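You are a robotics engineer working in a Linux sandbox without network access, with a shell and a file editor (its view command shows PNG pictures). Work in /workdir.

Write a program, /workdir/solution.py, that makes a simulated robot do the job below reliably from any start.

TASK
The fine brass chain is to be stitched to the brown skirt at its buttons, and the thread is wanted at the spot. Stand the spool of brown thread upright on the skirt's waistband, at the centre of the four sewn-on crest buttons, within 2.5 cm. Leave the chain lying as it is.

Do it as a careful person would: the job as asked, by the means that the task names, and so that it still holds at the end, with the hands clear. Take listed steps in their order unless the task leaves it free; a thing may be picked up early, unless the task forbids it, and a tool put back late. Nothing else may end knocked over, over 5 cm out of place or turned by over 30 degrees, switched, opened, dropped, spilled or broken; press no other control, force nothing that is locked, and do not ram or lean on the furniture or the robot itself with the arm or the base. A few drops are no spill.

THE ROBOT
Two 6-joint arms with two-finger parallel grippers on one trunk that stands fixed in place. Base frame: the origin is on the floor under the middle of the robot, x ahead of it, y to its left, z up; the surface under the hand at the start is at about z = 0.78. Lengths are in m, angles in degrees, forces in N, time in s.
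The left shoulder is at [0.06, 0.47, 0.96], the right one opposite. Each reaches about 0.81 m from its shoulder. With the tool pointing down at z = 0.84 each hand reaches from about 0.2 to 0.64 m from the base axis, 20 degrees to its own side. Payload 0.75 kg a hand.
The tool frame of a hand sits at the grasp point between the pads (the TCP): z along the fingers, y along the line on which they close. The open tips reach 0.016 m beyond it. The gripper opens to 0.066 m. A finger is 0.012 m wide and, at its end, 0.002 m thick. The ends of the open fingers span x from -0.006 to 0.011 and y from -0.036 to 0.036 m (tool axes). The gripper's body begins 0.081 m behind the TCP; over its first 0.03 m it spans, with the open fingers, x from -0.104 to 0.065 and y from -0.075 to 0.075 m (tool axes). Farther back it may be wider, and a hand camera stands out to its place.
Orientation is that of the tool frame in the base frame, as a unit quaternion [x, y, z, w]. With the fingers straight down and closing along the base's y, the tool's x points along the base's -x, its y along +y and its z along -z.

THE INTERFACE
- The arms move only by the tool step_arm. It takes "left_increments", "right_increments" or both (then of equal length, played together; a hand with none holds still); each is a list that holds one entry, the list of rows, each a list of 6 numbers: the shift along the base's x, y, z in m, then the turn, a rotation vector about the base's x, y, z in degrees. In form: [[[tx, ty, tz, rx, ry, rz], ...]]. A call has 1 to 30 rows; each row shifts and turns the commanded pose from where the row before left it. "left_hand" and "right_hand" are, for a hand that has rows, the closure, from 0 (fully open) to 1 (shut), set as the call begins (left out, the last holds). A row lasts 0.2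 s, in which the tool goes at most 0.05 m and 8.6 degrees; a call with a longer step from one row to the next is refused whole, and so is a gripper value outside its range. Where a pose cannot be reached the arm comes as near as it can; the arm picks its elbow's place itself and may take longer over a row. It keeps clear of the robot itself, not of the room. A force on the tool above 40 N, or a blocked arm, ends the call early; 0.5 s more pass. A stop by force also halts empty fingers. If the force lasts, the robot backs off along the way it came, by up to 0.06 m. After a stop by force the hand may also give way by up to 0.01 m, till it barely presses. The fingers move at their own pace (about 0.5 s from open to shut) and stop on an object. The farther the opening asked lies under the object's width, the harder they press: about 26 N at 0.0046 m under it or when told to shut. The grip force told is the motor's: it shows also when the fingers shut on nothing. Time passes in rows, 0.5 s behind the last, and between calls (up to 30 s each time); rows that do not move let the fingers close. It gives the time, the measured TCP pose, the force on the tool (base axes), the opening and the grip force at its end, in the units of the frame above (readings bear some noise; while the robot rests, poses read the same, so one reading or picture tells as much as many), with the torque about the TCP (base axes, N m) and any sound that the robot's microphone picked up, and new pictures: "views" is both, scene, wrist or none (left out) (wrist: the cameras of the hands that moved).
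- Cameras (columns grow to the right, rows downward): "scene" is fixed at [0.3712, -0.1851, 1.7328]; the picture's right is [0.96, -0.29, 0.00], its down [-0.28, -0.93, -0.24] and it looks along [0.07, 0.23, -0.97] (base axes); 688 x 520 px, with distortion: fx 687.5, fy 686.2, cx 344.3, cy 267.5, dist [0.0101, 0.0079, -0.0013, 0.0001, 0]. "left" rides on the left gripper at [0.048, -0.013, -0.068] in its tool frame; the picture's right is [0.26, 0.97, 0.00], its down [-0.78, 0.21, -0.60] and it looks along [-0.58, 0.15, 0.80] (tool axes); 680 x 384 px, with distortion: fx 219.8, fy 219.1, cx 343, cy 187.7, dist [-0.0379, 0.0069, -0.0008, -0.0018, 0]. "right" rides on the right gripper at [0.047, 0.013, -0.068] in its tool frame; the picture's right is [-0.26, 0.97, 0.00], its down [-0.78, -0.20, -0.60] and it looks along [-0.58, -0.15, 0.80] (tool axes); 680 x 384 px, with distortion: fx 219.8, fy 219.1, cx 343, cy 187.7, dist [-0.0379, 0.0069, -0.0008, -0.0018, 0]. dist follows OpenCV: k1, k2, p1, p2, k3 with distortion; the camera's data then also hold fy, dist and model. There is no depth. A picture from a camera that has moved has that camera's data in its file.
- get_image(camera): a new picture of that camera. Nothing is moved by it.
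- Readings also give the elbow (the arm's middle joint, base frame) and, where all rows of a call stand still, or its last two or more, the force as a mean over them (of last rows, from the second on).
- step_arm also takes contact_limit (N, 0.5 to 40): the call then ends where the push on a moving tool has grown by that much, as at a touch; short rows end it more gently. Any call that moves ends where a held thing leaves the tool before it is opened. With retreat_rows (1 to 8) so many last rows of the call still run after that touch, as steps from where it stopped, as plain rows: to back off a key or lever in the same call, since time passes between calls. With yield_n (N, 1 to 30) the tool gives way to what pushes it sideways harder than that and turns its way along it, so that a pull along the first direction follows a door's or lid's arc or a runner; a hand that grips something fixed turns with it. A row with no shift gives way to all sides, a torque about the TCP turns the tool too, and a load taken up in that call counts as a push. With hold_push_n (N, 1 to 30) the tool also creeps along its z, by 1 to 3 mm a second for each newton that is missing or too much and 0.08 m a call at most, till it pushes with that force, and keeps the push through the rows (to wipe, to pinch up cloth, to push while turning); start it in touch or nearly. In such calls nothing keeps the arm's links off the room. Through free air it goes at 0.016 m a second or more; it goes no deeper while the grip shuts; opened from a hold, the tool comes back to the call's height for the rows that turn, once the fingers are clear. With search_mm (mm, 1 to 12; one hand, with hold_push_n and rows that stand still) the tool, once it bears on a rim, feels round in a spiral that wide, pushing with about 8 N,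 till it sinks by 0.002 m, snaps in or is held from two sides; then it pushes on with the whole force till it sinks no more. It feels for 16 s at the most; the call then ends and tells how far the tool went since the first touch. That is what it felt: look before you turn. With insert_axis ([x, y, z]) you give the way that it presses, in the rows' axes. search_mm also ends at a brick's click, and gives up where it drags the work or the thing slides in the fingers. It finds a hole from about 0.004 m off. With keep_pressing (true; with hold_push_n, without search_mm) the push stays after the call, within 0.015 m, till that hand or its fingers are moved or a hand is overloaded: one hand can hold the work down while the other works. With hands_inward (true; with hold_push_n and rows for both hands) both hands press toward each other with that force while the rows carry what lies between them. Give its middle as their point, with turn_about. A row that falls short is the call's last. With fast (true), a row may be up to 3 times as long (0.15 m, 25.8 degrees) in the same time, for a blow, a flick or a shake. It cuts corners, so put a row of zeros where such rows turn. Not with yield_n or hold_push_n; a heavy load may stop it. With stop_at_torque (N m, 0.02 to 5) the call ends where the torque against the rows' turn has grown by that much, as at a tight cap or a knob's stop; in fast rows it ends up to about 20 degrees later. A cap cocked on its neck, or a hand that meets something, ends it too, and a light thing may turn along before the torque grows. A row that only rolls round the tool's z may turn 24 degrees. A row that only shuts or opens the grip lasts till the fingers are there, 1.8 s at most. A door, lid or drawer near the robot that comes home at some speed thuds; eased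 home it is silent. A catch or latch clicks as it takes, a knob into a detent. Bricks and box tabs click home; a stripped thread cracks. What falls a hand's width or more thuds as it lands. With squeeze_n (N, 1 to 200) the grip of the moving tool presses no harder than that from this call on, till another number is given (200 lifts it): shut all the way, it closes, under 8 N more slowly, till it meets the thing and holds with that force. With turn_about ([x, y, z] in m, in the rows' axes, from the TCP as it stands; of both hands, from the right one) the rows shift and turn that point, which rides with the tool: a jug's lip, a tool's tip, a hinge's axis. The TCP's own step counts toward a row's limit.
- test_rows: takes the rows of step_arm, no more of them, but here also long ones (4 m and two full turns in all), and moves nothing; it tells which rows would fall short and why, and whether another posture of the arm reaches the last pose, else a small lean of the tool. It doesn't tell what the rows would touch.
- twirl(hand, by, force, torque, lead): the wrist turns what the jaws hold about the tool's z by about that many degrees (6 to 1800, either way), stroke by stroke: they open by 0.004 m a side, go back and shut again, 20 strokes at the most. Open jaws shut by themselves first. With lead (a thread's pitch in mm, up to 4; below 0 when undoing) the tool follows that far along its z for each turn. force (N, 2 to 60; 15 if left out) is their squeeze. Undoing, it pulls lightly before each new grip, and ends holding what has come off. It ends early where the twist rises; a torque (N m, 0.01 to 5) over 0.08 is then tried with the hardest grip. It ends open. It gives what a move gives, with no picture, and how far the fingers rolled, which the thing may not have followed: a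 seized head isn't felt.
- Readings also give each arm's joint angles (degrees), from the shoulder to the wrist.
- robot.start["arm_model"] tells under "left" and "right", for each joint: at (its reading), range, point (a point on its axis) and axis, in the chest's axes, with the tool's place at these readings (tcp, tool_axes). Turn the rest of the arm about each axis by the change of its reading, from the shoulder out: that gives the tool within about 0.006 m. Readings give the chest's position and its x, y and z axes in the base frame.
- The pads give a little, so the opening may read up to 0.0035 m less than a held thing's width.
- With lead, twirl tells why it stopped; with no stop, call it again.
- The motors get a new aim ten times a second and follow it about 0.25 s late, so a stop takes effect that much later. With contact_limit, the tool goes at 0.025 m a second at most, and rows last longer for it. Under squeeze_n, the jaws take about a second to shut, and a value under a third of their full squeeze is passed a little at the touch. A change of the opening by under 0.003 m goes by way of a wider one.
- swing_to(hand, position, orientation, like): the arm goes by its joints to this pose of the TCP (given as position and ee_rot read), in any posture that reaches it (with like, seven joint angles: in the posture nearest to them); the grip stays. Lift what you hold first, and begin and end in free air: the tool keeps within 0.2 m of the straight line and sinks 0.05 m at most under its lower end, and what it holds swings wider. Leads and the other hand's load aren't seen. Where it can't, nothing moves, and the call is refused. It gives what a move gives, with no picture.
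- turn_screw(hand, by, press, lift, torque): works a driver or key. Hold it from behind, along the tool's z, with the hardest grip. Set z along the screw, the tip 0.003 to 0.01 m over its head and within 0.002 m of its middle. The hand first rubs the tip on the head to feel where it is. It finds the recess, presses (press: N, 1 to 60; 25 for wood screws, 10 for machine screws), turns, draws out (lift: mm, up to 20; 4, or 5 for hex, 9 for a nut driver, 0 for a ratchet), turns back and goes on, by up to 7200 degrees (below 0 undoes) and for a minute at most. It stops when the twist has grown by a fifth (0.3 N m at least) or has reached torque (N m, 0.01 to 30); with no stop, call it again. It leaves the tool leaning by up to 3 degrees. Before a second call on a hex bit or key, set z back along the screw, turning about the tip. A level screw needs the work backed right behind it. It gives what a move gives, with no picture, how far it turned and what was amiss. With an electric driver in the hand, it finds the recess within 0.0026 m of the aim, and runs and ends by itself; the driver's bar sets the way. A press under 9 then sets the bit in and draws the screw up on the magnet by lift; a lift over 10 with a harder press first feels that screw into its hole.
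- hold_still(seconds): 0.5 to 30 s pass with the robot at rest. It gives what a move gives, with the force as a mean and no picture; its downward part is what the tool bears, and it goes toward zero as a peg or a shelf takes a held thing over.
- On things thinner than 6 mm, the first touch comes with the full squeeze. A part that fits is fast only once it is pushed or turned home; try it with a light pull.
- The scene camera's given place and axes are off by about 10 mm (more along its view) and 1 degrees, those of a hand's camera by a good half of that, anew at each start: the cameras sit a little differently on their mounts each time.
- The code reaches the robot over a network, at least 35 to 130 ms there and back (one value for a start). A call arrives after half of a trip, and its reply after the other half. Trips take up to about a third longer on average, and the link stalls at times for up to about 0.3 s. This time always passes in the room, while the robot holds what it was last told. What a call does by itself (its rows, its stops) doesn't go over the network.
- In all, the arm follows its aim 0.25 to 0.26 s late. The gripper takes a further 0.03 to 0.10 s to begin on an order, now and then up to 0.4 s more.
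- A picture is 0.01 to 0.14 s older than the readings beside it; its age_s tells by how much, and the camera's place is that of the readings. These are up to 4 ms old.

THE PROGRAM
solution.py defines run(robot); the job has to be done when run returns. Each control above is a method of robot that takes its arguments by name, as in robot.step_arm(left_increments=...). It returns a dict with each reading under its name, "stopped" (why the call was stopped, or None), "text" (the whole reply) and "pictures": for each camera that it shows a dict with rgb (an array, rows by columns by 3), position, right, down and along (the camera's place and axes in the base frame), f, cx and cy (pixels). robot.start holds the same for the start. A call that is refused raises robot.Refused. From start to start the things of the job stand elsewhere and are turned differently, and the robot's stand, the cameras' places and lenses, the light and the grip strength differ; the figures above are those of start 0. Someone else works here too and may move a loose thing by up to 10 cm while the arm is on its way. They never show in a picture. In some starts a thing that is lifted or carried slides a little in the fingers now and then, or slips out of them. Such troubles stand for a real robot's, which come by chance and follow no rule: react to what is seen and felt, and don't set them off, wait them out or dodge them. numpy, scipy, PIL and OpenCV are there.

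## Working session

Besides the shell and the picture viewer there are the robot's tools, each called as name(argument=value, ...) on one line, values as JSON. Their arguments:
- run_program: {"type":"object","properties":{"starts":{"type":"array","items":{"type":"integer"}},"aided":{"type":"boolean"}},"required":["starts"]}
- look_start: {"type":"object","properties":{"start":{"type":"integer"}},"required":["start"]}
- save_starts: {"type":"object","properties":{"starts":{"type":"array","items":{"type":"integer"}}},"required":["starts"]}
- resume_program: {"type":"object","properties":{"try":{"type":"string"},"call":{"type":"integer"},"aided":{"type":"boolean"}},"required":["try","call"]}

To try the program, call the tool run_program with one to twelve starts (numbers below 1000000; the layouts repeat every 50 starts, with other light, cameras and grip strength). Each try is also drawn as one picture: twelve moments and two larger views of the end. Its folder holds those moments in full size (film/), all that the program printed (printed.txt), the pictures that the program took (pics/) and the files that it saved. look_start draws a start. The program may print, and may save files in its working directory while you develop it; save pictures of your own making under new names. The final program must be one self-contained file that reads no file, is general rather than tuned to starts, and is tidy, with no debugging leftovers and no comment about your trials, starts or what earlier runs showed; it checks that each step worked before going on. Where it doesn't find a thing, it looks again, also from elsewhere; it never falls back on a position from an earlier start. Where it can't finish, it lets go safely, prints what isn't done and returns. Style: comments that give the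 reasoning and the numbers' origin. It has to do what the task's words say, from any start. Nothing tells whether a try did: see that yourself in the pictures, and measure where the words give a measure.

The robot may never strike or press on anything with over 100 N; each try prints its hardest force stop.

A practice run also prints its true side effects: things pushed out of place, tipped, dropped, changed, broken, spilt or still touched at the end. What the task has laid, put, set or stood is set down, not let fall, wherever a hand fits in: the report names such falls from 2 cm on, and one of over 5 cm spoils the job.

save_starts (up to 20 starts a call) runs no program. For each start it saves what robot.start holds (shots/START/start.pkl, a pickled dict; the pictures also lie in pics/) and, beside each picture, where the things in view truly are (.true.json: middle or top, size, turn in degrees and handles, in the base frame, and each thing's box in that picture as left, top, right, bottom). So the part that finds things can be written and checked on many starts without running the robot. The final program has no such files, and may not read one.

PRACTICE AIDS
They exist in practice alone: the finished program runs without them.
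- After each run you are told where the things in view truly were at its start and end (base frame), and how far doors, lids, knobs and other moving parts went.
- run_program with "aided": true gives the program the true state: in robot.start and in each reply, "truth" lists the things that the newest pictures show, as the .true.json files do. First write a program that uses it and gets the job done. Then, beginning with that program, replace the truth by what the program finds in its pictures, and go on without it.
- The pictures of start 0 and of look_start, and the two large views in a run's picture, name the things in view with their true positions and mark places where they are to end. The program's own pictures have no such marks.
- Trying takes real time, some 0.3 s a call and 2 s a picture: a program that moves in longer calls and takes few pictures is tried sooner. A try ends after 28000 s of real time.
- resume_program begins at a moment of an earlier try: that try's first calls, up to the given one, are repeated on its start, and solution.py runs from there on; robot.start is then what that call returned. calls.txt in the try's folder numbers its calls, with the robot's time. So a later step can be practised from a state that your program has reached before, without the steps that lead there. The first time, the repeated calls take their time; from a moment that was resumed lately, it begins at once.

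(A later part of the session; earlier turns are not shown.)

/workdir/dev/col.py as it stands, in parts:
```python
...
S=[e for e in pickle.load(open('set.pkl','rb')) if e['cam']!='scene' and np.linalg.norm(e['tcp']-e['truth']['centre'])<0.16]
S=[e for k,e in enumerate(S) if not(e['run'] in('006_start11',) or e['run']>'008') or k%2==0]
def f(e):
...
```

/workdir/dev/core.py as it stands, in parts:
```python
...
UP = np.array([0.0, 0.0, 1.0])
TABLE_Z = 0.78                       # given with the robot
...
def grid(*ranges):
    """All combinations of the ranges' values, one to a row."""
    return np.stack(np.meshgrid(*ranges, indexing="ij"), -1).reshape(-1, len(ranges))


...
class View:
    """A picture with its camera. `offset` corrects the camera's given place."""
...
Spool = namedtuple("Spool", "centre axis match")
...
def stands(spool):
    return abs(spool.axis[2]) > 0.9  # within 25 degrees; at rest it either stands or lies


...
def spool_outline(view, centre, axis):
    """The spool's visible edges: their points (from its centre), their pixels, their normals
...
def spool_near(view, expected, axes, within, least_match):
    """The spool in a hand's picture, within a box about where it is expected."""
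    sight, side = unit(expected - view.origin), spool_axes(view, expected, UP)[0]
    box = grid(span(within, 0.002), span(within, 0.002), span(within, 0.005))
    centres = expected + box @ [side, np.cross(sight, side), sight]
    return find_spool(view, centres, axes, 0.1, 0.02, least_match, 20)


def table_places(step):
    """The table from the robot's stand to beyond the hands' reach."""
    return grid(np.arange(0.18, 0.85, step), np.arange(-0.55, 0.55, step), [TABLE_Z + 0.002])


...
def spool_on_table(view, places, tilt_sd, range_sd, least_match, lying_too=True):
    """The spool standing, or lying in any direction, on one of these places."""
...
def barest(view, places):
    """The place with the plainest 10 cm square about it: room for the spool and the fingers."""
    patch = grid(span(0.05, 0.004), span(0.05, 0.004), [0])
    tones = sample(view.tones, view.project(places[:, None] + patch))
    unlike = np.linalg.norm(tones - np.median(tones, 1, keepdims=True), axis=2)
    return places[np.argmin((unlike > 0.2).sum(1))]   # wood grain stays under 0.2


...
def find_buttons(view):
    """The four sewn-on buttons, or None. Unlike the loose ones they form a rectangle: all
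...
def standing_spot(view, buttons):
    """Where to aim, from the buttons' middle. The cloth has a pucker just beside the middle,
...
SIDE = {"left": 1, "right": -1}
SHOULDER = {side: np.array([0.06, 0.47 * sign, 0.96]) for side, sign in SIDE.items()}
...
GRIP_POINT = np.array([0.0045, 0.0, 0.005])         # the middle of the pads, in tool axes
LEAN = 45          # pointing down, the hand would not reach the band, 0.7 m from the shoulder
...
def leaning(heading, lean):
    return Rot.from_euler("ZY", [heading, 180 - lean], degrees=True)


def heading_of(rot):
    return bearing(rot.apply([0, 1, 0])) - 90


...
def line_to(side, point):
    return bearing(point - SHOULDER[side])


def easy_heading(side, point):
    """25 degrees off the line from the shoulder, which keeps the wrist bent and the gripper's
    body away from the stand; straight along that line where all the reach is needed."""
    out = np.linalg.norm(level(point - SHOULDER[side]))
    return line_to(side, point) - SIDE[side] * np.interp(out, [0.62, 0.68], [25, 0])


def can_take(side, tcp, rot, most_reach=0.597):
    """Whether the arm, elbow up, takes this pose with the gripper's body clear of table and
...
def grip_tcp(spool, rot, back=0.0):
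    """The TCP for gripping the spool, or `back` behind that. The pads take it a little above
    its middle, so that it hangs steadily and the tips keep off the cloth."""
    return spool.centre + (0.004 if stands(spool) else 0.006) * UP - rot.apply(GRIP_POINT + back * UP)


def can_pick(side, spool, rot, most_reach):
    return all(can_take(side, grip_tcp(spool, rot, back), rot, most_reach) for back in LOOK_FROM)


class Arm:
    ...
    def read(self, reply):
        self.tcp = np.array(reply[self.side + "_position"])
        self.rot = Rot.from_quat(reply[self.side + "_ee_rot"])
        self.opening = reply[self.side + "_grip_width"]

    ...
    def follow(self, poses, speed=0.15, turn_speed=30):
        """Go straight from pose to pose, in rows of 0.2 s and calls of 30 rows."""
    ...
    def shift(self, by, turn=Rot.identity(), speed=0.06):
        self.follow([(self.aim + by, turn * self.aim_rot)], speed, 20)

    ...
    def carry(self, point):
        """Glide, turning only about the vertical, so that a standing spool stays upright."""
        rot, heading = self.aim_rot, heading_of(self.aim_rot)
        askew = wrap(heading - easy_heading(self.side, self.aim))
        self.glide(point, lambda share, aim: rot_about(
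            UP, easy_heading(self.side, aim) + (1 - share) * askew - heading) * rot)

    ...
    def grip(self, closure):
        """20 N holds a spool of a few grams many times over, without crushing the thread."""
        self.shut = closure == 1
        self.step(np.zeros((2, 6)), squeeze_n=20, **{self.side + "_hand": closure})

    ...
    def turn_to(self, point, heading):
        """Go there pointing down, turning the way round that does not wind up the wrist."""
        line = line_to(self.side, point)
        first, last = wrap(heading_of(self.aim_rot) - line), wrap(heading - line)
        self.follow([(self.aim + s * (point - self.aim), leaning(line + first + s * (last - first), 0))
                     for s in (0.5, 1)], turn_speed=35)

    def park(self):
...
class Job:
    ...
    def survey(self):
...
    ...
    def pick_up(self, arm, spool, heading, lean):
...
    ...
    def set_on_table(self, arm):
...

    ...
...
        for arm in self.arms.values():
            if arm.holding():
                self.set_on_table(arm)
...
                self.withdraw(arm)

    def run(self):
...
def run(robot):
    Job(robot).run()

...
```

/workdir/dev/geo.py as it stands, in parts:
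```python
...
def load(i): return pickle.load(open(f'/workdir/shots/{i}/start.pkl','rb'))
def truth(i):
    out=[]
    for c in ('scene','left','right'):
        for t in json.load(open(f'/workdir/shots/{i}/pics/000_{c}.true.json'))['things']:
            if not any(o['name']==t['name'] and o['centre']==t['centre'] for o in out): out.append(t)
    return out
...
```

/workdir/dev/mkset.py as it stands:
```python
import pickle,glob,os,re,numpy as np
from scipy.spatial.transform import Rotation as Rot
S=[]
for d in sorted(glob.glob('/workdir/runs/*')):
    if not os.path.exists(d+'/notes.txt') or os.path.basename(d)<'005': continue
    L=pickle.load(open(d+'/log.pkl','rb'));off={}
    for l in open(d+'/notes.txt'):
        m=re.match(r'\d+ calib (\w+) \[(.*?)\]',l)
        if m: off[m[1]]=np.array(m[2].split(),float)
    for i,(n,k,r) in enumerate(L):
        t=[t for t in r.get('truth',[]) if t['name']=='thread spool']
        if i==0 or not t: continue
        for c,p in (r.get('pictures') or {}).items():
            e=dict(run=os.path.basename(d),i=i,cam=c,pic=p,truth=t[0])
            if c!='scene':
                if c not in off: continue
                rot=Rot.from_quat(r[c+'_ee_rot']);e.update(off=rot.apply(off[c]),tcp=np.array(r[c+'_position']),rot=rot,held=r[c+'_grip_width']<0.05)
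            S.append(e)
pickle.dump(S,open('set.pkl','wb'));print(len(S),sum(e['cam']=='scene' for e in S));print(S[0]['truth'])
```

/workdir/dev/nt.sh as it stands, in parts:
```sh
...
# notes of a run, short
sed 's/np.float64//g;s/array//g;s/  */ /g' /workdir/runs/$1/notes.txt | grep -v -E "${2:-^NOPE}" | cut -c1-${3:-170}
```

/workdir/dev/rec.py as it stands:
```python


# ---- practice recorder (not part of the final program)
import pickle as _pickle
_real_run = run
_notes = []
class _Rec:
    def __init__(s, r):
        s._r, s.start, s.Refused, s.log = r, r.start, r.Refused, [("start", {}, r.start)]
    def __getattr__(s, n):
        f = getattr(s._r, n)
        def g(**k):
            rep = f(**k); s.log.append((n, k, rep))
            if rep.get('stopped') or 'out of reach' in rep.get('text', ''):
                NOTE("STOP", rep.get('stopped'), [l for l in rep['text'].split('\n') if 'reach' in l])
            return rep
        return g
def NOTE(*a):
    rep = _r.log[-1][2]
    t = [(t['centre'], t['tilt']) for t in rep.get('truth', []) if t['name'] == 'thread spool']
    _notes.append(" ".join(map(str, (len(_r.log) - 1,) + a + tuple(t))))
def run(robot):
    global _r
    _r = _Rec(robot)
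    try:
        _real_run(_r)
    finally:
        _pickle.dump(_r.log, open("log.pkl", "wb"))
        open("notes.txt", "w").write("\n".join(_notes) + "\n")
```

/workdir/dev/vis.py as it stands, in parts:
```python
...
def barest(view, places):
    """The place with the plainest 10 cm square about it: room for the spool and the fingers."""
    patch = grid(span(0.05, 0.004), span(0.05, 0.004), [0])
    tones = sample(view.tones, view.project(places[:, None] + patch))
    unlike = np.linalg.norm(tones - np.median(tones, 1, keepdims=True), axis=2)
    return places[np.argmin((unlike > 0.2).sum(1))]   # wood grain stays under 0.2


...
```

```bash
                         (self.station(self.aim), leaning(heading_of(self.aim_rot), 0))])
        self.turn_to(np.array([0.3, 0.3 * SIDE[self.side], 1.03]), 0)
        self.parked = True


# --------------------------------------------------------------------------------- the job

class Job:
    def __init__(self, robot):
        self.robot = robot
        self.arms = {side: Arm(robot, side) for side in SIDE}
        self.buttons = self.spot = None   # the four buttons; the aim, from their middle
        self.first_sight = None           # the fixed camera's first view with the spool, and it
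        self.rests = {}                   # for each hand, bare table that both hands reach
        self.in_hand = None               # the held spool, in tool axes
        self.top = None                   # the way a lying spool's top points, if known

    # Looking

    def scene(self):
        return View(self.robot.get_image(camera="scene")["pictures"]["scene"])

    def note_buttons(self, view):
        buttons = find_buttons(view)
        if buttons is not None:
            self.buttons, self.spot = buttons, standing_spot(view, buttons)

    def note_in_hand(self, arm, spool):
        back = arm.rot.inv()
        self.in_hand = Spool(back.apply(spool.centre - arm.tcp), back.apply(spool.axis), spool.match)

    def as_held(self, arm):
        centre, axis, match = self.in_hand
        return Spool(arm.tcp + arm.rot.apply(centre), arm.rot.apply(axis), match)

    def spool_in_scene(self, view):
        """From a metre off the spool is some 20 pixels wide, so the first search asks for two
        thirds of a standing outline. Later it can only be where it first was or where the
        picture has changed; that leaves out the look-alikes, and half an outline will do."""
        if self.first_sight is None:
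            spool = spool_on_table(view, table_places(0.002), 0.02, 0.003, 0.66, lying_too=False)
            self.first_sight = spool and (view, spool)
            return spool
        earlier, at_first = self.first_sight
        unmoved = at_first.centre - HALF * UP + grid(span(0.004, 0.002), span(0.004, 0.002), [0])
        return spool_on_table(view, np.r_[changed_places(view, earlier), unmoved], 0.02, 0.003, 0.5)

    def survey(self):
        """Park the arms, then find the buttons and the spool: with the fixed camera, or
        failing that with a hand's, from four places spread over the reachable table."""
        for arm in self.arms.values():
            arm.park()
        view = self.scene()
        for side, sign in SIDE.items():   # mid-reach for both hands; the middle one is preferred
            around = grid([0, -0.02, 0.02], [0, -0.04, 0.04], [0])
            self.rests[side] = barest(view, [0.36, 0.1 * sign, TABLE_Z] + around)
        self.note_buttons(view)
        spool = self.spool_in_scene(view)
        for side, x, y in (("right", 0.33, -0.08), ("right", 0.5, -0.15),
                           ("right", 0.4, -0.33), ("left", 0.4, 0.17)):
            if spool is not None and self.buttons is not None:
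                break
            arm = self.arms[side]
            arm.calibrate()
            arm.turn_to(np.array([x, y, 0.95]), 0)
            view = arm.look()
            if spool is None:             # the wide lens shows too little of it beyond 0.4 m
                places = table_places(0.003)
                places = places[np.linalg.norm(places - view.origin, axis=1) < 0.4]
                spool = spool_on_table(view, places, 0.08, 0.02, 0.66)
            if self.buttons is None:
                self.note_buttons(view)
            arm.park()
        if spool is None or self.buttons is None:
            raise Trouble(f"no camera shows the {'spool' if spool is None else 'buttons'}")
        return spool

    def held_spool(self, arm, view):
        """Find the spool between the fingers, which hide part of its outline. If it has slid,
        it has turned about the line between the pads."""
        if not arm.holding():
            raise Trouble("the spool has left the fingers")
        centre, axis, _ = self.as_held(arm)
        spool = spool_near(view, centre, [axis], 0.008, 0.4)
        if spool is None:
            swung = [rot_about(arm.rot.apply([0, 1, 0]), a).apply(axis) for a in span(48, 12)]
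            spool = spool_near(view, centre, swung, 0.02, 0.3)
        if spool is None:
            raise Trouble("the spool is not recognised between the fingers")
        self.note_in_hand(arm, spool)
        NOTE("held", self.in_hand.centre.round(4), self.in_hand.axis.round(2), round(spool.match, 2), arm.opening)
        return spool

    # Handling

    def pick_up(self, arm, spool, heading, lean):
        """Close in on the spool, looking anew after each move, then grip and lift it."""
        arm.calibrate()
        rot = leaning(heading, lean)
        far, near, there = LOOK_FROM
        start = grip_tcp(spool, rot, far)
        arm.turn_to(arm.station(start), heading)
        arm.follow([(start + 0.04 * UP, rot), (start, rot)])
        # The first search allows for the fixed camera's error and the arm's, 5 cm together.
        for back, within in [(near, 0.055), (there, 0.025)] + [(there, 0.012)] * 5:
            spool = spool_near(arm.look(), spool.centre, [spool.axis], within, 0.45)
            if spool is None:
                raise Trouble("the spool is no longer where it was seen")
            miss = grip_tcp(spool, arm.rot, back) - arm.tcp
            NOTE("pick", spool.centre.round(3), spool.axis.round(2), round(spool.match, 2), "miss", (arm.rot.inv().apply(miss) * 1e3).round(1))
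            if back == there and np.linalg.norm(miss) < 0.0035:   # a quarter of a pad's width
                break
            if not can_take(arm.side, grip_tcp(spool, rot), rot):
                raise OutOfReach(f"the spool is out of the {arm.side} hand's reach")
            arm.shift(miss)
        if np.linalg.norm(miss) > 0.007:
            raise Trouble("the fingers did not come to rest around the spool")
        self.note_in_hand(arm, spool)
        arm.grip(1)
        if not arm.holding():
            raise Trouble("the fingers shut on nothing")
        arm.rise(CARRY_GAP)
        return self.held_spool(arm, arm.look())

    def righting_turn(self, arm, spool, up, tcp):
        """The turn that sets the spool upright, as far as the arm can follow it at `tcp`, and
        the tilt that it leaves. The spool would tip over from 33 degrees (14 by 21 mm); up to
        6 degrees, the error of the readings, it is left to settle by itself."""
        whole = Rot.align_vectors([up], [spool.axis * np.sign(spool.axis @ up)])[0].as_rotvec()
        tilt = np.degrees(np.linalg.norm(whole))
        if tilt <= 6:
            return Rot.identity(), tilt
        share = next((s for s in (1, 0.8, 0.6, 0.4, 0.2)
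                      if can_take(arm.side, tcp, Rot.from_rotvec(s * whole) * arm.rot)), 0)
        return Rot.from_rotvec(share * whole), (1 - share) * tilt

    def set_down(self, arm, gap):
        """Lower the spool until it rests, about `gap` below, and let go.

        Friction swamps the force reading, so the touch is told by the tool no longer following
        its 3 mm steps: two steps near the expected height, or five above it, where the joints
        may only be sticking.
        """
        floor = arm.tcp[2] - gap
        if gap > 0.012:
            arm.shift((0.008 - gap) * UP, speed=0.04)
        heights = [arm.tcp[2]]
        for _ in range(20):
            arm.shift(-0.003 * UP)
            heights.append(arm.tcp[2])
            steps = 2 if arm.tcp[2] < floor + 0.008 else 5
            if len(heights) > steps and heights[-1 - steps] - heights[-1] < 0.001 * steps:
                break
        else:
            raise Trouble("the spool did not touch down")
        NOTE("down", ((np.array(heights) - floor) * 1e3).round(1))
        arm.shift(0.005 * UP)             # takes back the push, or the opened hand would drop
        arm.grip(0.2 if arm.opening < 0.035 else 0.0)   # 12 mm a side, short of the pliers
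        self.withdraw(arm)

    def withdraw(self, arm):
        arm.rise(2 * HALF + 0.002)        # straight up, past the spool's top
        arm.grip(0.0)

    def set_on_table(self, arm):
        self.set_down(arm, lowest(self.as_held(arm)) - TABLE_Z)

    def stand_on_rest(self, arm):
        arm.carry(self.rests[arm.side])
        spool = self.held_spool(arm, arm.look())
        turn, _ = self.righting_turn(arm, spool, UP, arm.tcp - (lowest(spool) - TABLE_Z) * UP)
        arm.shift(np.zeros(3), turn)
        self.set_on_table(arm)

    def sight_buttons(self, arm, middle):
        """Carry the spool to 3 cm short of the buttons, where it hides none of them, and look;
        try other places nearby if fewer than three show."""
        ahead = unit(level(middle - SHOULDER[arm.side]))
        for short, aside in ((0.03, 0), (0.005, 0), (0.03, 0.025), (0.03, -0.025), (0.065, 0)):
            arm.carry(middle - short * ahead + aside * np.cross(UP, ahead))
            view = arm.look()
            seen = refind_buttons(view, self.buttons, middle, 0.052, 3)
            if seen is not None:
                return view, seen
        raise Trouble("the hand's camera does not show the buttons")

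    def bring_over_spot(self, arm, middle):
        """Steer the spool, upright, to 14 mm over the spot and within 4 mm; return that gap.
        Larger moves are made 26 mm up, so that it cannot drag the cloth or the chain."""
        view, (middle, band) = self.sight_buttons(arm, middle)
        for moves_left in range(7, -1, -1):
            spool, up = self.held_spool(arm, view), band.apply(UP)
            target = middle + band.apply(self.spot) + (BAND_Z - BUTTON_Z + HALF) * up
            turn, tilt_left = self.righting_turn(arm, spool, up, arm.tcp + target - spool.centre)
            if tilt_left > 15:
                raise Trouble("the spool has swung too far in the grip")
            miss = target - arm.tcp - turn.apply(spool.centre - arm.tcp)
            gap = -miss @ up
            off, turning = np.linalg.norm(miss + gap * up), turn.magnitude() > 0
            NOTE("place", (miss * 1e3).round(1), "turn", turn.as_rotvec(degrees=True).round(1), "band", band.as_rotvec(degrees=True).round(1), round(tilt_left, 1))
            if gap < 0.022 and off < 0.004 and not turning:
                return gap
            if not moves_left:            # sticking joints may leave it just outside that aim
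                if off < 0.01 and np.degrees(turn.magnitude()) + tilt_left < 15:
                    return gap
                raise Trouble("the hand does not settle over the centre of the buttons")
            hover, before = 0.026 if off > 0.012 or turning else 0.014, arm.tcp
            if gap < hover - 0.012:
                arm.rise(hover - gap)
            move = miss + hover * up - (arm.tcp - before)
            if off > 0.012:               # the creep that `glide` allows for
                move -= (arm.aim[2] - arm.tcp[2]) / 2 * UP
            arm.shift(move, turn, speed=0.05)
            view = arm.look()
            middle, band = refind_buttons(view, self.buttons, middle, 0.016, 2) or (middle, band)

    # The three things that may have to be done with the spool

    def place_on_band(self, spool):
        arm = self.arms["right"]
        taken = self.pick_up(arm, spool, easy_heading("right", spool.centre), LEAN)
        # Where the hand found the spool tells the fixed camera's error, unless it was moved.
        error = level(taken.centre - spool.centre)
        if np.linalg.norm(error) > 0.04:
            error = np.zeros(3)
        self.note_buttons(self.scene())   # the skirt, too, may have been moved meanwhile
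        try:
            gap = self.bring_over_spot(arm, self.buttons.mean(0) + error)
        except Trouble:
            if arm.holding():             # bare table is the place for a fresh grip
                self.stand_on_rest(arm)
            raise
        self.set_down(arm, gap)

    def bring_within_reach(self, spool):
        """Have the nearer hand stand the spool where the right one takes it at its lean."""
        for side in sorted(SIDE, key=lambda s: np.linalg.norm(spool.centre - SHOULDER[s])):
            heading = easy_heading(side, spool.centre)
            for lean in (LEAN, 25, 0):
                if can_pick(side, spool, leaning(heading, lean), 0.57):   # 3 cm for the camera
                    self.pick_up(self.arms[side], spool, heading, lean)
                    return self.stand_on_rest(self.arms[side])
        raise Trouble("neither hand reaches the spool")

    def lying_grip(self, spool):
        """The hand, heading and lean for a lying spool, and whether it is taken by its ends.
        Best is to come along it from its top, and no more askew than need be."""
        options = []
        for side, quarter, askew in itertools.product(SIDE, range(4), span(18, 9)):
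            heading, by_ends = bearing(spool.axis) + 90 * quarter + askew, quarter % 2 == 1
            if abs(wrap(heading - line_to(side, spool.centre))) > 115:   # the wrist's range
                continue
            from_foot = self.top is not None and self.top @ toward(heading) > 0.5
            for lean in (0, 25, LEAN) if by_ends else (LEAN,):
                if can_pick(side, spool, leaning(heading, lean), 0.585):
                    strain = abs(askew) + lean / 10 + 40 * np.linalg.norm(spool.centre - SHOULDER[side])
                    options.append((from_foot, by_ends, strain, side, heading, lean))
        if not options:
            raise Trouble("neither hand reaches the lying spool")
        _, by_ends, _, side, heading, lean = min(options)
        return self.arms[side], heading, lean, by_ends

    def stand_up(self, spool):
        """Stand a lying spool up, hole on top, or lay it where that can be done next.

        Taken from its top end, it stands once the lean has swung from 45 to -35 degrees; the
        last 10, which would bring the gripper's body onto the table, it settles by itself.
        Across the line from the shoulder the wrist can swing so, and reach either end.
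        """
        arm, heading, lean, by_ends = self.lying_grip(spool)
        NOTE("stand up", arm.side, heading, lean, by_ends)
        self.pick_up(arm, spool, heading, lean)
        self.top, rest = None, self.rests[arm.side]
        if by_ends:
            arm.swing(rest, 0, 0)
        else:
            view = arm.look()
            from_top = shows_hole(view, self.held_spool(arm, view))
            across = np.copysign(90, wrap(heading - line_to(arm.side, spool.centre)))
            NOTE("hole", from_top, across)
            arm.swing(rest, across, LEAN)
            if from_top:
                arm.swing(rest, across, -35)
            else:
                self.top = toward(heading_of(arm.rot))
        self.set_on_table(arm)

    # The whole

    def clear_hands(self):
        """Set down whatever is held, then open and lift any hand that is near the table."""
        for arm in self.arms.values():
            if arm.holding():
                self.set_on_table(arm)
            elif arm.shut or arm.tcp[2] < TABLE_Z + 0.08:
                self.withdraw(arm)

    def run(self):
        failures, within_reach = (Trouble, self.robot.Refused), True
        # Twelve actions leave room for two falls, at up to four each, and some failed looks.
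        for actions_left in range(12, -1, -1):
            try:
                self.clear_hands()
                spool = self.survey()
                away = np.linalg.norm(level(spool.centre - self.buttons.mean(0)))
                NOTE("survey", spool.centre.round(3), spool.axis.round(2), round(spool.match, 2), self.buttons.mean(0).round(3), self.spot.round(3), round(away, 4), self.rests)
                if stands(spool) and away < 0.019:   # the 25 mm asked, less this view's error
                    print(f"Done: the spool stands {1000 * away:.0f} mm from the buttons' centre.")
                    return
                usual_grip = leaning(easy_heading("right", spool.centre), LEAN)
                if not actions_left:
                    break
                elif not stands(spool):
                    self.stand_up(spool)
                elif within_reach and can_pick("right", spool, usual_grip, 0.6):
                    self.place_on_band(spool)
                else:
                    self.bring_within_reach(spool)
                within_reach = True
            except failures as trouble:
                print(f"Trouble: {trouble}.")
                within_reach = not isinstance(trouble, OutOfReach)
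        try:
            self.clear_hands()
            for arm in self.arms.values():
                arm.park()
        except failures as trouble:
            print(f"The hands may not be clear: {trouble}.")
        print("Not done: the spool was not seen standing at the centre of the four buttons.")


def run(robot):
    Job(robot).run()
E
cat > build.sh <<'E'
#!/bin/bash
# build.sh final | dev [scenario]
cd /workdir/dev
(cat vis.py act.py; echo; echo "def NOTE(*a): pass") > core.py
if [ "$1" = final ]; then cat vis.py act.py | grep -v '^ *NOTE(' > ../solution.py
else cat vis.py act.py rec.py > ../solution.py; [ -n "$2" ] && python mkscen.py "$2" >> ../solution.py; fi
python -c "compile(open('/workdir/solution.py').read(),'s','exec')" && wc -l ../solution.py
E
chmod +x build.sh; ./build.sh final; awk 'length>100{print FILENAME": "FNR": "length}' ../solution.py; cat tc.py ts.py
```

```text
1047 ../solution.py
../solution.py: 585: 102
../solution.py: 713: 103
../solution.py: 751: 101
../solution.py: 973: 104
import pickle,sys,numpy as np,time,vis as V
V.NOTE=lambda *a:print('   ',*a)
for run in sys.argv[1:]:
    L=pickle.load(open(f'/workdir/runs/{run}/log.pkl','rb'))
    sc=[(i,r) for i,(n,k,r) in enumerate(L) if n=='get_image' and k['camera']=='scene']
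    v0=V.View(sc[0][1]['pictures']['scene'])
    for i,r in sc[1:]:
        t=[(t['centre'],t['tilt'],t['yaw']) for t in r.get('truth',[]) if t['name']=='thread spool']
        if t and t[0][0][2]>0.82: continue
        v=V.View(r['pictures']['scene']);t0=time.process_time()
        print(run,i,t);V.spool_on_table(v,V.changed_places(v,v0),0.02,0.003,0.4);print('    %.1fs'%(time.process_time()-t0))
import pickle,sys,importlib,numpy as np,time,geo
from multiprocessing import Pool
V=importlib.import_module(sys.argv[1])
S=[e for e in pickle.load(open('set.pkl','rb')) if e['cam']=='scene']
seen=set();T=[]
for e in S:
    key=(e['run'],tuple(np.round(e['truth']['centre'],2)))
    if key not in seen and e['truth']['centre'][2]<0.815 and (len(sys.argv)<3 or e['run']>=sys.argv[2]): T.append(e);seen.add(key)
S=T
if len(sys.argv)<3:
  for i in range(30):
    t=[t for t in geo.truth(i) if t['name']=='thread spool']
    if t: S.append(dict(run=f'shot{i}',i=0,pic=geo.load(i)['pictures']['scene'],truth=t[0]))
def f(e):
    v=V.View(e['pic']);t0=time.process_time()
    s=V.spool_on_table(v,0.02,0.003);dt=time.process_time()-t0
    # the same picture with the spool painted out
    p=dict(e['pic']);c=np.array(e['truth']['centre']) if s is None or np.linalg.norm(s.centre-e['truth']['centre'])>0.05 else s.centre
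    m=np.zeros(p['rgb'].shape[:2],np.uint8);V.cv2.circle(m,tuple(v.project(c).astype(int).tolist()),24,255,-1)
    p['rgb']=V.cv2.inpaint(np.ascontiguousarray(p['rgb']),m,3,V.cv2.INPAINT_TELEA)
    return s,dt,V.spool_on_table(V.View(p),0.02,0.003)
if __name__=='__main__':
    V.cv2.setNumThreads(1)
    with Pool(2) as p: R=p.map(f,S,1)
    for e,(s,dt,g) in zip(S,R):
        t=e['truth']
        a='--' if s is None else f"{s.match:.2f} err {np.linalg.norm((s.centre-t['centre'])[:2])*1e3:.0f} az {s.axis[2]:.1f}"
        print(e['run'],e['i'],t['centre'][:2],t['tilt'],'|',a,f'{dt:.1f}s','' if g is None else f'| FALSE {g.match:.2f} {g.centre.round(2)} {g.axis[2]:.1f}')
```

```bash
cd /workdir/dev; python mkset.py >/dev/null; cat > reg.py <<'E'
import pickle,numpy as np,geo,time
from multiprocessing import Pool
import core as V
V.cv2.setNumThreads(1)
def scene(i):
    st=geo.load(i);v=V.View(st['pictures']['scene']);T=geo.truth(i)
    t=[t for t in T if t['name']=='thread spool']
    s=V.spool_on_table(v,V.table_places(0.002),0.02,0.003,0.66,False);b=V.find_buttons(v)
    rests=[V.barest(v,[0.36,0.1*g,.78]+V.grid([0,-.02,.02],[0,-.04,.04],[0]))[:2].round(2).tolist() for g in (1,-1)]
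    return i,s and (round(s.match,2),t and int(np.linalg.norm(s.centre-t[0]['centre'])*1e3)),None if b is None else (b.mean(0)[:2].round(3).tolist(),V.standing_spot(v,b)[:2].round(3).tolist()),rests,t and t[0]['centre'][:2]
S=[e for e in pickle.load(open('set.pkl','rb')) if e['cam']!='scene' and e['truth']['tilt']<20 and np.linalg.norm(e['tcp']-e['truth']['centre'])<0.13]
S=[e for e in S if e['run']!='006_start11' or e['i']<70][::2]
def wrist(e):
    v=V.View(e['pic'],e['off']);c=np.array(e['truth']['centre'])+[0,0,0.002]
    s=V.spool_near(v,c,[V.UP],0.025,0.2)
    g=None
    if not e['held']:
        m=np.zeros(e['pic']['rgb'].shape[:2],np.uint8);px=V.spool_outline(v,s.centre,s.axis)[1]
        V.cv2.fillConvexPoly(m,V.cv2.convexHull(px.astype(np.int32)),255);m=V.cv2.dilate(m,np.ones((13,13)))
        p=dict(e['pic']);p['rgb']=V.cv2.inpaint(np.ascontiguousarray(p['rgb']),m,3,V.cv2.INPAINT_TELEA)
        g=V.spool_near(V.View(p,e['off']),c,[V.UP],0.055,0.0)
    return e['held'],s.match if s else 0,np.linalg.norm(s.centre-e['truth']['centre']) if s else 1,g.match if g else 0
if __name__=='__main__':
    with Pool(2) as p:
        for r in p.map(scene,range(30),1): print(*[str(x).replace('np.float64','') for x in r])
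        R=np.array(p.map(wrist,S,1))
    for h in (0,1): r=R[R[:,0]==h];print('held',h,len(r),'match',np.percentile(r[:,1],[0,10,50]).round(2),'err',np.percentile(r[:,2],[50,100]).round(3),'false',np.sort(r[:,3])[-5:].round(2))
E
time python reg.py
```

```text
0 ((0.94), 29) ([0.617, -0.095], [0.006, 0.001]) [[0.38, 0.06], [0.38, -0.14]] [0.42, 0.136]
1 ((0.79), 3) ([0.692, -0.158], [0.006, 0.0]) [[0.36, 0.1], [0.36, -0.1]] [0.443, -0.079]
2 ((0.79), 24) ([0.638, -0.087], [0.006, 0.0]) [[0.36, 0.1], [0.36, -0.1]] [0.338, -0.028]
3 ((0.79), 33) ([0.609, -0.109], [0.006, 0.0]) [[0.36, 0.14], [0.36, -0.1]] [0.339, 0.045]
4 ((0.86), 8) ([0.684, -0.164], [0.006, 0.0]) [[0.38, 0.1], [0.36, -0.1]] [0.452, -0.034]
5 ((0.79), 9) ([0.647, -0.119], [0.006, 0.0]) [[0.36, 0.1], [0.38, -0.06]] [0.44, -0.025]
6 ((0.8), 10) ([0.648, -0.103], [0.006, 0.0]) [[0.36, 0.1], [0.38, -0.1]] [0.311, -0.006]
7 ((0.81), 8) ([0.642, -0.116], [0.006, 0.0]) [[0.36, 0.1], [0.36, -0.1]] [0.392, 0.01]
8 ((0.85), 14) ([0.63, -0.111], [0.006, 0.0]) [[0.38, 0.14], [0.36, -0.14]] [0.409, -0.029]
9 ((0.8), 18) ([0.634, -0.096], [0.006, 0.001]) [[0.38, 0.14], [0.36, -0.1]] [0.37, 0.086]
10 ((0.74), 21) ([0.625, -0.123], [0.006, 0.001]) [[0.38, 0.1], [0.38, -0.06]] [0.302, -0.031]
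11 ((0.8), 20) ([0.634, -0.15], [0.006, 0.0]) [[0.36, 0.1], [0.38, -0.14]] [0.313, -0.041]
12 ((0.74), 16) ([0.622, -0.108], [0.006, 0.0]) [[0.36, 0.14], [0.36, -0.1]] [0.394, 0.069]
13 ((0.78), 9) ([0.632, -0.15], [0.006, 0.0]) [[0.36, 0.14], [0.38, -0.06]] [0.37, -0.001]
14 ((0.79), 14) ([0.647, -0.097], [0.006, 0.0]) [[0.36, 0.1], [0.36, -0.1]] [0.369, -0.008]
15 ((0.83), 22) ([0.658, -0.104], [0.006, 0.0]) [[0.36, 0.14], [0.36, -0.14]] [0.361, 0.031]
16 ((1.0), 18) ([0.624, -0.146], [0.006, 0.0]) [[0.34, 0.1], [0.38, -0.1]] [0.329, 0.021]
17 ((0.85), 14) ([0.637, -0.098], [0.006, 0.0]) [[0.36, 0.06], [0.36, -0.14]] [0.343, -0.039]
18 ((0.82), 17) ([0.66, -0.112], [0.006, 0.0]) [[0.36, 0.1], [0.38, -0.06]] [0.323, 0.019]
19 ((0.8), 13) ([0.628, -0.115], [0.006, 0.0]) [[0.38, 0.1], [0.36, -0.1]] [0.411, 0.031]
20 ((0.89), 4) ([0.644, -0.11], [0.006, 0.0]) [[0.34, 0.06], [0.36, -0.14]] [0.333, -0.03]
21 ((0.8), 20) ([0.625, -0.094], [0.006, 0.001]) [[0.34, 0.06], [0.36, -0.1]] [0.427, 0.052]
22 ((0.78), 12) ([0.652, -0.105], [0.006, 0.0]) [[0.36, 0.14], [0.38, -0.06]] [0.34, 0.065]
23 ((0.76), 4) ([0.637, -0.112], [0.006, 0.0]) [[0.38, 0.06], [0.36, -0.1]] [0.395, 0.002]
24 ((0.78), 11) ([0.645, -0.125], [0.006, 0.0]) [[0.34, 0.06], [0.34, -0.1]] [0.405, 0.148]
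25 ((0.81), 15) ([0.636, -0.095], [0.006, 0.0]) [[0.38, 0.06], [0.38, -0.06]] [0.395, 0.068]
26 ((0.83), 13) ([0.632, -0.114], [0.006, 0.0]) [[0.36, 0.1], [0.36, -0.14]] [0.406, -0.037]
27 ((0.92), 10) ([0.639, -0.122], [0.006, 0.0]) [[0.36, 0.14], [0.36, -0.1]] [0.364, 0.068]
28 ((0.79), 17) ([0.628, -0.109], [0.006, 0.001]) [[0.38, 0.06], [0.36, -0.1]] [0.404, -0.004]
29 ((0.74), 2) ([0.639, -0.109], [0.006, 0.0]) [[0.36, 0.14], [0.38, -0.06]] [0.397, 0.038]/workdir/dev/core.py:36: RuntimeWarning: invalid value encountered in divide
  return v / np.linalg.norm(v, axis=-1, keepdims=True)
/workdir/dev/core.py:36: RuntimeWarning: invalid value encountered in divide
  return v / np.linalg.norm(v, axis=-1, keepdims=True)
multiprocessing.pool.RemoteTraceback: 
"""
Traceback (most recent call last):
  File "/workdir/dev/reg.py", line 18, in wrist
    m=np.zeros(e['pic']['rgb'].shape[:2],np.uint8);px=V.spool_outline(v,s.centre,s.axis)[1]
                                                                        ^^^^^^^^
AttributeError: 'NoneType' object has no attribute 'centre'
"""

The above exception was the direct cause of the following exception:

Traceback (most recent call last):
  File "/workdir/dev/reg.py", line 26, in <module>
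    R=np.array(p.map(wrist,S,1))
               ~~~~~^^^^^^^^^^^
AttributeError: 'NoneType' object has no attribute 'centre'

real	1m41.196s
user	3m16.829s
sys	0m1.848s
```

```bash
cd /workdir/dev; python - <<'E'
import re
s=open('vis.py').read()
s=s.replace("return v / np.linalg.norm(v, axis=-1, keepdims=True)","return v / np.maximum(np.linalg.norm(v, axis=-1, keepdims=True), 1e-15)")
s=s.replace("""    return places[np.argmin((unlike > 0.2).sum(1))]   # wood grain stays under 0.2
""","""    # Wood grain stays under 0.2. Less than 20 points, a coin's worth, is no reason to move on.
    return places[np.argmin((unlike > 0.2).sum(1) // 20)]
""").replace('''"""The place with the plainest 10 cm square about it: room for the spool and the fingers."""''','''"""The first place with the plainest 10 cm square about it: room for spool and fingers."""''')
open('vis.py','w').write(s)
s=open('reg.py').read()
s=s.replace("if not e['held']:","if s is None: print('none',e['run'],e['i'],e['truth']['centre'],e['tcp'])\n    elif not e['held']:").replace("range(30),1)","range(0),1)")
open('reg.py','w').write(s)
E
./build.sh final; time python reg.py
```

```text
1048 ../solution.py
none 005_start4 9 [0.361, -0.051, 0.801] [ 0.4356 -0.0589  0.8238]
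none 009_start16 9 [0.259, 0.08, 0.801] [ 0.3322 -0.0122  0.8316]
held 0 52 match [0.   0.71 0.82] err [0.008 1.   ] false [0.25 0.28 0.3  0.31 0.32]
held 1 36 match [0.52 0.56 0.61] err [0.005 0.016] false [0. 0. 0. 0. 0.]
real	1m11.837s
user	2m20.306s
sys	0m1.192s
```

```bash
cd /workdir/dev; python - <<'E'
s=open('act.py').read()
s=s.replace("""        failures, within_reach = (Trouble, self.robot.Refused), True
""","""        failures = (Trouble, self.robot.Refused, ValueError)   # the last: a fit that broke down
        within_reach = True
""")
s=s.replace("""    return spool.centre + (0.004 if stands(spool) else 0.006) * UP - rot.apply(GRIP_POINT + back * UP)
""","""    above = 0.004 if stands(spool) else 0.006
    return spool.centre + above * UP - rot.apply(GRIP_POINT + back * UP)
""")
s=s.replace("""        self.follow([(self.aim + s * (point - self.aim), leaning(line + first + s * (last - first), 0))
                     for s in (0.5, 1)], turn_speed=35)
""","""        halfway = (self.aim + point) / 2, leaning(line + (first + last) / 2, 0)
        self.follow([halfway, (point, leaning(heading, 0))], turn_speed=35)
""")
s=s.replace("""        back = arm.rot.inv()
        self.in_hand = Spool(back.apply(spool.centre - arm.tcp), back.apply(spool.axis), spool.match)
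""","""        centre, axis = arm.rot.inv().apply([spool.centre - arm.tcp, spool.axis])
        self.in_hand = Spool(centre, axis, spool.match)
""")
s=s.replace("""            for lean in (0, 25, LEAN) if by_ends else (LEAN,):
                if can_pick(side, spool, leaning(heading, lean), 0.585):
                    strain = abs(askew) + lean / 10 + 40 * np.linalg.norm(spool.centre - SHOULDER[side])
""","""            out = np.linalg.norm(spool.centre - SHOULDER[side])
            for lean in (0, 25, LEAN) if by_ends else (LEAN,):
                if can_pick(side, spool, leaning(heading, lean), 0.585):
                    strain = abs(askew) + lean / 10 + 40 * out   # 10 cm weigh as 4 degrees askew
""")
open('act.py','w').write(s)
E
cat > mkscen.py <<'E'
import sys,geo
# start: (x, y, tilt axis heading relative to the hand's heading (0 roll, 90 pitch), tilt angle[, side[, lean]])
S=eval(sys.argv[1])
T={tuple([t for t in geo.truth(i%50) if t['name']=='thread spool'][0]['centre'][:2]):(v+('right',45)[len(v)-4:]) for i,v in S.items()}
print(f'''

_SCEN = {T}
def _real_run(robot):
    c = [t for t in robot.start["truth"] if t["name"] == "thread spool"][0]["centre"]
    x, y, h, a, side, lean = _SCEN[min(_SCEN, key=lambda k: abs(k[0] - c[0]) + abs(k[1] - c[1]))]
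    job = Job(robot); arm = job.arms[side]
    for _ in range(3):
        try:
            job.clear_hands()
            spool = job.survey()
            job.pick_up(arm, spool, easy_heading(side, spool.centre), lean)
            break
        except Trouble as t:
            NOTE("setup", t)
    arm.carry(np.array([x, y, 0]))
    h = np.radians(heading_of(arm.aim_rot) + h)
    if a:
        arm.shift(np.array([0, 0, -0.002 - 0.7 * (arm.aim[2] - arm.tcp[2])]), Rot.from_rotvec(a * np.array([np.cos(h), np.sin(h), 0]), degrees=True))
        arm.grip(0.0)
    else:
        job.set_on_table(arm)
    NOTE("SCENARIO READY")
    job.run()
''')
E
./build.sh dev "{20:(0.42,0.24,0,0,'left'),21:(0.53,0.17,0,0,'left'),22:(0.22,0.09,0,0,'right',15),23:(0.23,-0.07,0,0,'right',15)}"; python - <<'E'
from core import *
# which plan for a standing spool, over the table
for x in np.arange(0.60,0.17,-0.03):
    row=''
    for y in np.arange(0.30,-0.25,-0.02):
        s=Spool(np.array([x,y,0.803]),UP,1)
        if can_pick('right',s,leaning(easy_heading('right',s.centre),45),0.6): c='. '
        else:
            c='XX'
            for side in sorted(SIDE, key=lambda q: np.linalg.norm(s.centre - SHOULDER[q])):
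                l=[l for l in (45,25,0) if can_pick(side,s,leaning(easy_heading(side,s.centre),l),0.57)]
                if l: c=side[0]+str(l[0]//10);break
        row+=c+' '
    print('%.2f'%x,row)
print('y 0.30 ... -0.24')
# rests: all poses feasible?
for side,g in SIDE.items():
  for d in grid([0,-.02,.02],[0,-.04,.04],[0]):
    p=np.array([0.36,0.1*g,0.805])+d
    print(side,p[:2].round(2),[int(all(can_take(side,p,leaning(line_to(side,p)+o,l)) for l in (45,20,0,-20,-35))) for o in (90,-90)],can_pick('right',Spool(p,UP,1),leaning(easy_heading('right',p),45),0.6),end=' | ')
E
```

```text
1116 ../solution.py
0.60 l4 l4 l4 l4 l4 l4 l4 l4 l4 l4 l4 l4 l4 l4 .  .  .  .  .  .  .  .  .  .  .  .  .  .  
0.57 l4 l4 l4 l4 l4 l4 l4 l4 l4 l4 l4 l4 .  .  .  .  .  .  .  .  .  .  .  .  .  .  .  .  
0.54 l4 l4 l4 l4 l4 l4 l4 l4 l4 l4 l4 .  .  .  .  .  .  .  .  .  .  .  .  .  .  .  .  .  
0.51 l4 l4 l4 l4 l4 l4 l4 l4 l4 l4 .  .  .  .  .  .  .  .  .  .  .  .  .  .  .  .  .  .  
0.48 l4 l4 l4 l4 l4 l4 l4 l4 .  .  .  .  .  .  .  .  .  .  .  .  .  .  .  .  .  .  .  .  
0.45 l4 l4 l4 l4 l4 l4 l4 .  .  .  .  .  .  .  .  .  .  .  .  .  .  .  .  .  .  .  .  .  
0.42 l4 l4 l4 l4 l4 l4 l4 .  .  .  .  .  .  .  .  .  .  .  .  .  .  .  .  .  .  .  .  .  
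0.39 l4 l4 l4 l4 l4 l4 .  .  .  .  .  .  .  .  .  .  .  .  .  .  .  .  .  .  .  .  .  .  
0.36 l4 l4 l4 l4 l4 .  .  .  .  .  .  .  .  .  .  .  .  .  .  .  .  .  .  .  .  .  .  .  
0.33 l4 l4 l4 l4 .  .  .  .  .  .  .  .  .  .  .  .  .  .  .  .  .  .  .  .  .  .  .  .  
0.30 l2 l2 l2 l2 l2 l2 l4 l4 .  .  .  .  .  .  .  .  .  .  .  .  .  .  .  .  .  r2 r2 r2 
0.27 l2 l2 l2 l2 l2 l2 l2 l2 l2 .  .  .  .  .  .  .  r2 r2 r2 r2 r2 r2 r2 r2 r2 r2 r2 r2 
0.24 l2 l2 l2 l2 l2 l2 l2 l2 l2 l2 l2 l2 l2 l2 l2 r2 r2 r2 r2 r2 r2 r2 r2 r2 r2 r2 r2 r2 
0.21 l2 l2 l2 l2 l2 l2 l2 l2 l2 l2 l2 l2 l2 l2 l2 r2 r2 r2 r2 r2 r2 r2 r2 r2 r2 r2 r2 r2 
0.18 l2 l2 l2 l2 l2 l2 l2 l2 l2 l2 l2 l2 l2 l2 l2 r2 r2 r2 r2 r2 r2 r2 r2 r2 r2 r2 r2 r2 
y 0.30 ... -0.24
left [0.36 0.1 ] [1, 1] True | left [0.36 0.06] [1, 1] True | left [0.36 0.14] [1, 1] True | left [0.34 0.1 ] [1, 0] True | left [0.34 0.06] [0, 0] True | left [0.34 0.14] [1, 0] True | left [0.38 0.1 ] [1, 1] True | left [0.38 0.06] [1, 1] True | left [0.38 0.14] [1, 1] True | right [ 0.36 -0.1 ] [1, 1] True | right [ 0.36 -0.14] [1, 1] True | right [ 0.36 -0.06] [1, 1] True | right [ 0.34 -0.1 ] [0, 1] True | right [ 0.34 -0.14] [0, 1] True | right [ 0.34 -0.06] [0, 0] True | right [ 0.38 -0.1 ] [1, 1] True | right [ 0.38 -0.14] [1, 1] True | right [ 0.38 -0.06] [1, 1] True | 
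```

```bash
cd /workdir/dev; python - <<'E'
s=open('act.py').read()
s=s.replace("""        for side, sign in SIDE.items():   # mid-reach for both hands; the middle one is preferred
            around = grid([0, -0.02, 0.02], [0, -0.04, 0.04], [0])
            self.rests[side] = barest(view, [0.36, 0.1 * sign, TABLE_Z] + around)
""","""        for side, sign in SIDE.items():   # where both hands reach and either swings clear
            places = grid([0.36, 0.38], sign * np.array([0.1, 0.06, 0.14]), [TABLE_Z])
            self.rests[side] = barest(view, places)
""")
s=s.replace(", round(away, 4), self.rests)",", round(away, 4), [r[:2].tolist() for r in self.rests.values()])")
open('act.py','w').write(s)
E
./build.sh dev "{20:(0.42,0.24,0,0,'left'),21:(0.53,0.17,0,0,'left'),22:(0.22,0.09,0,0,'right',15),23:(0.23,-0.07,0,0,'right',15)}"
```

```text
1116 ../solution.py
```

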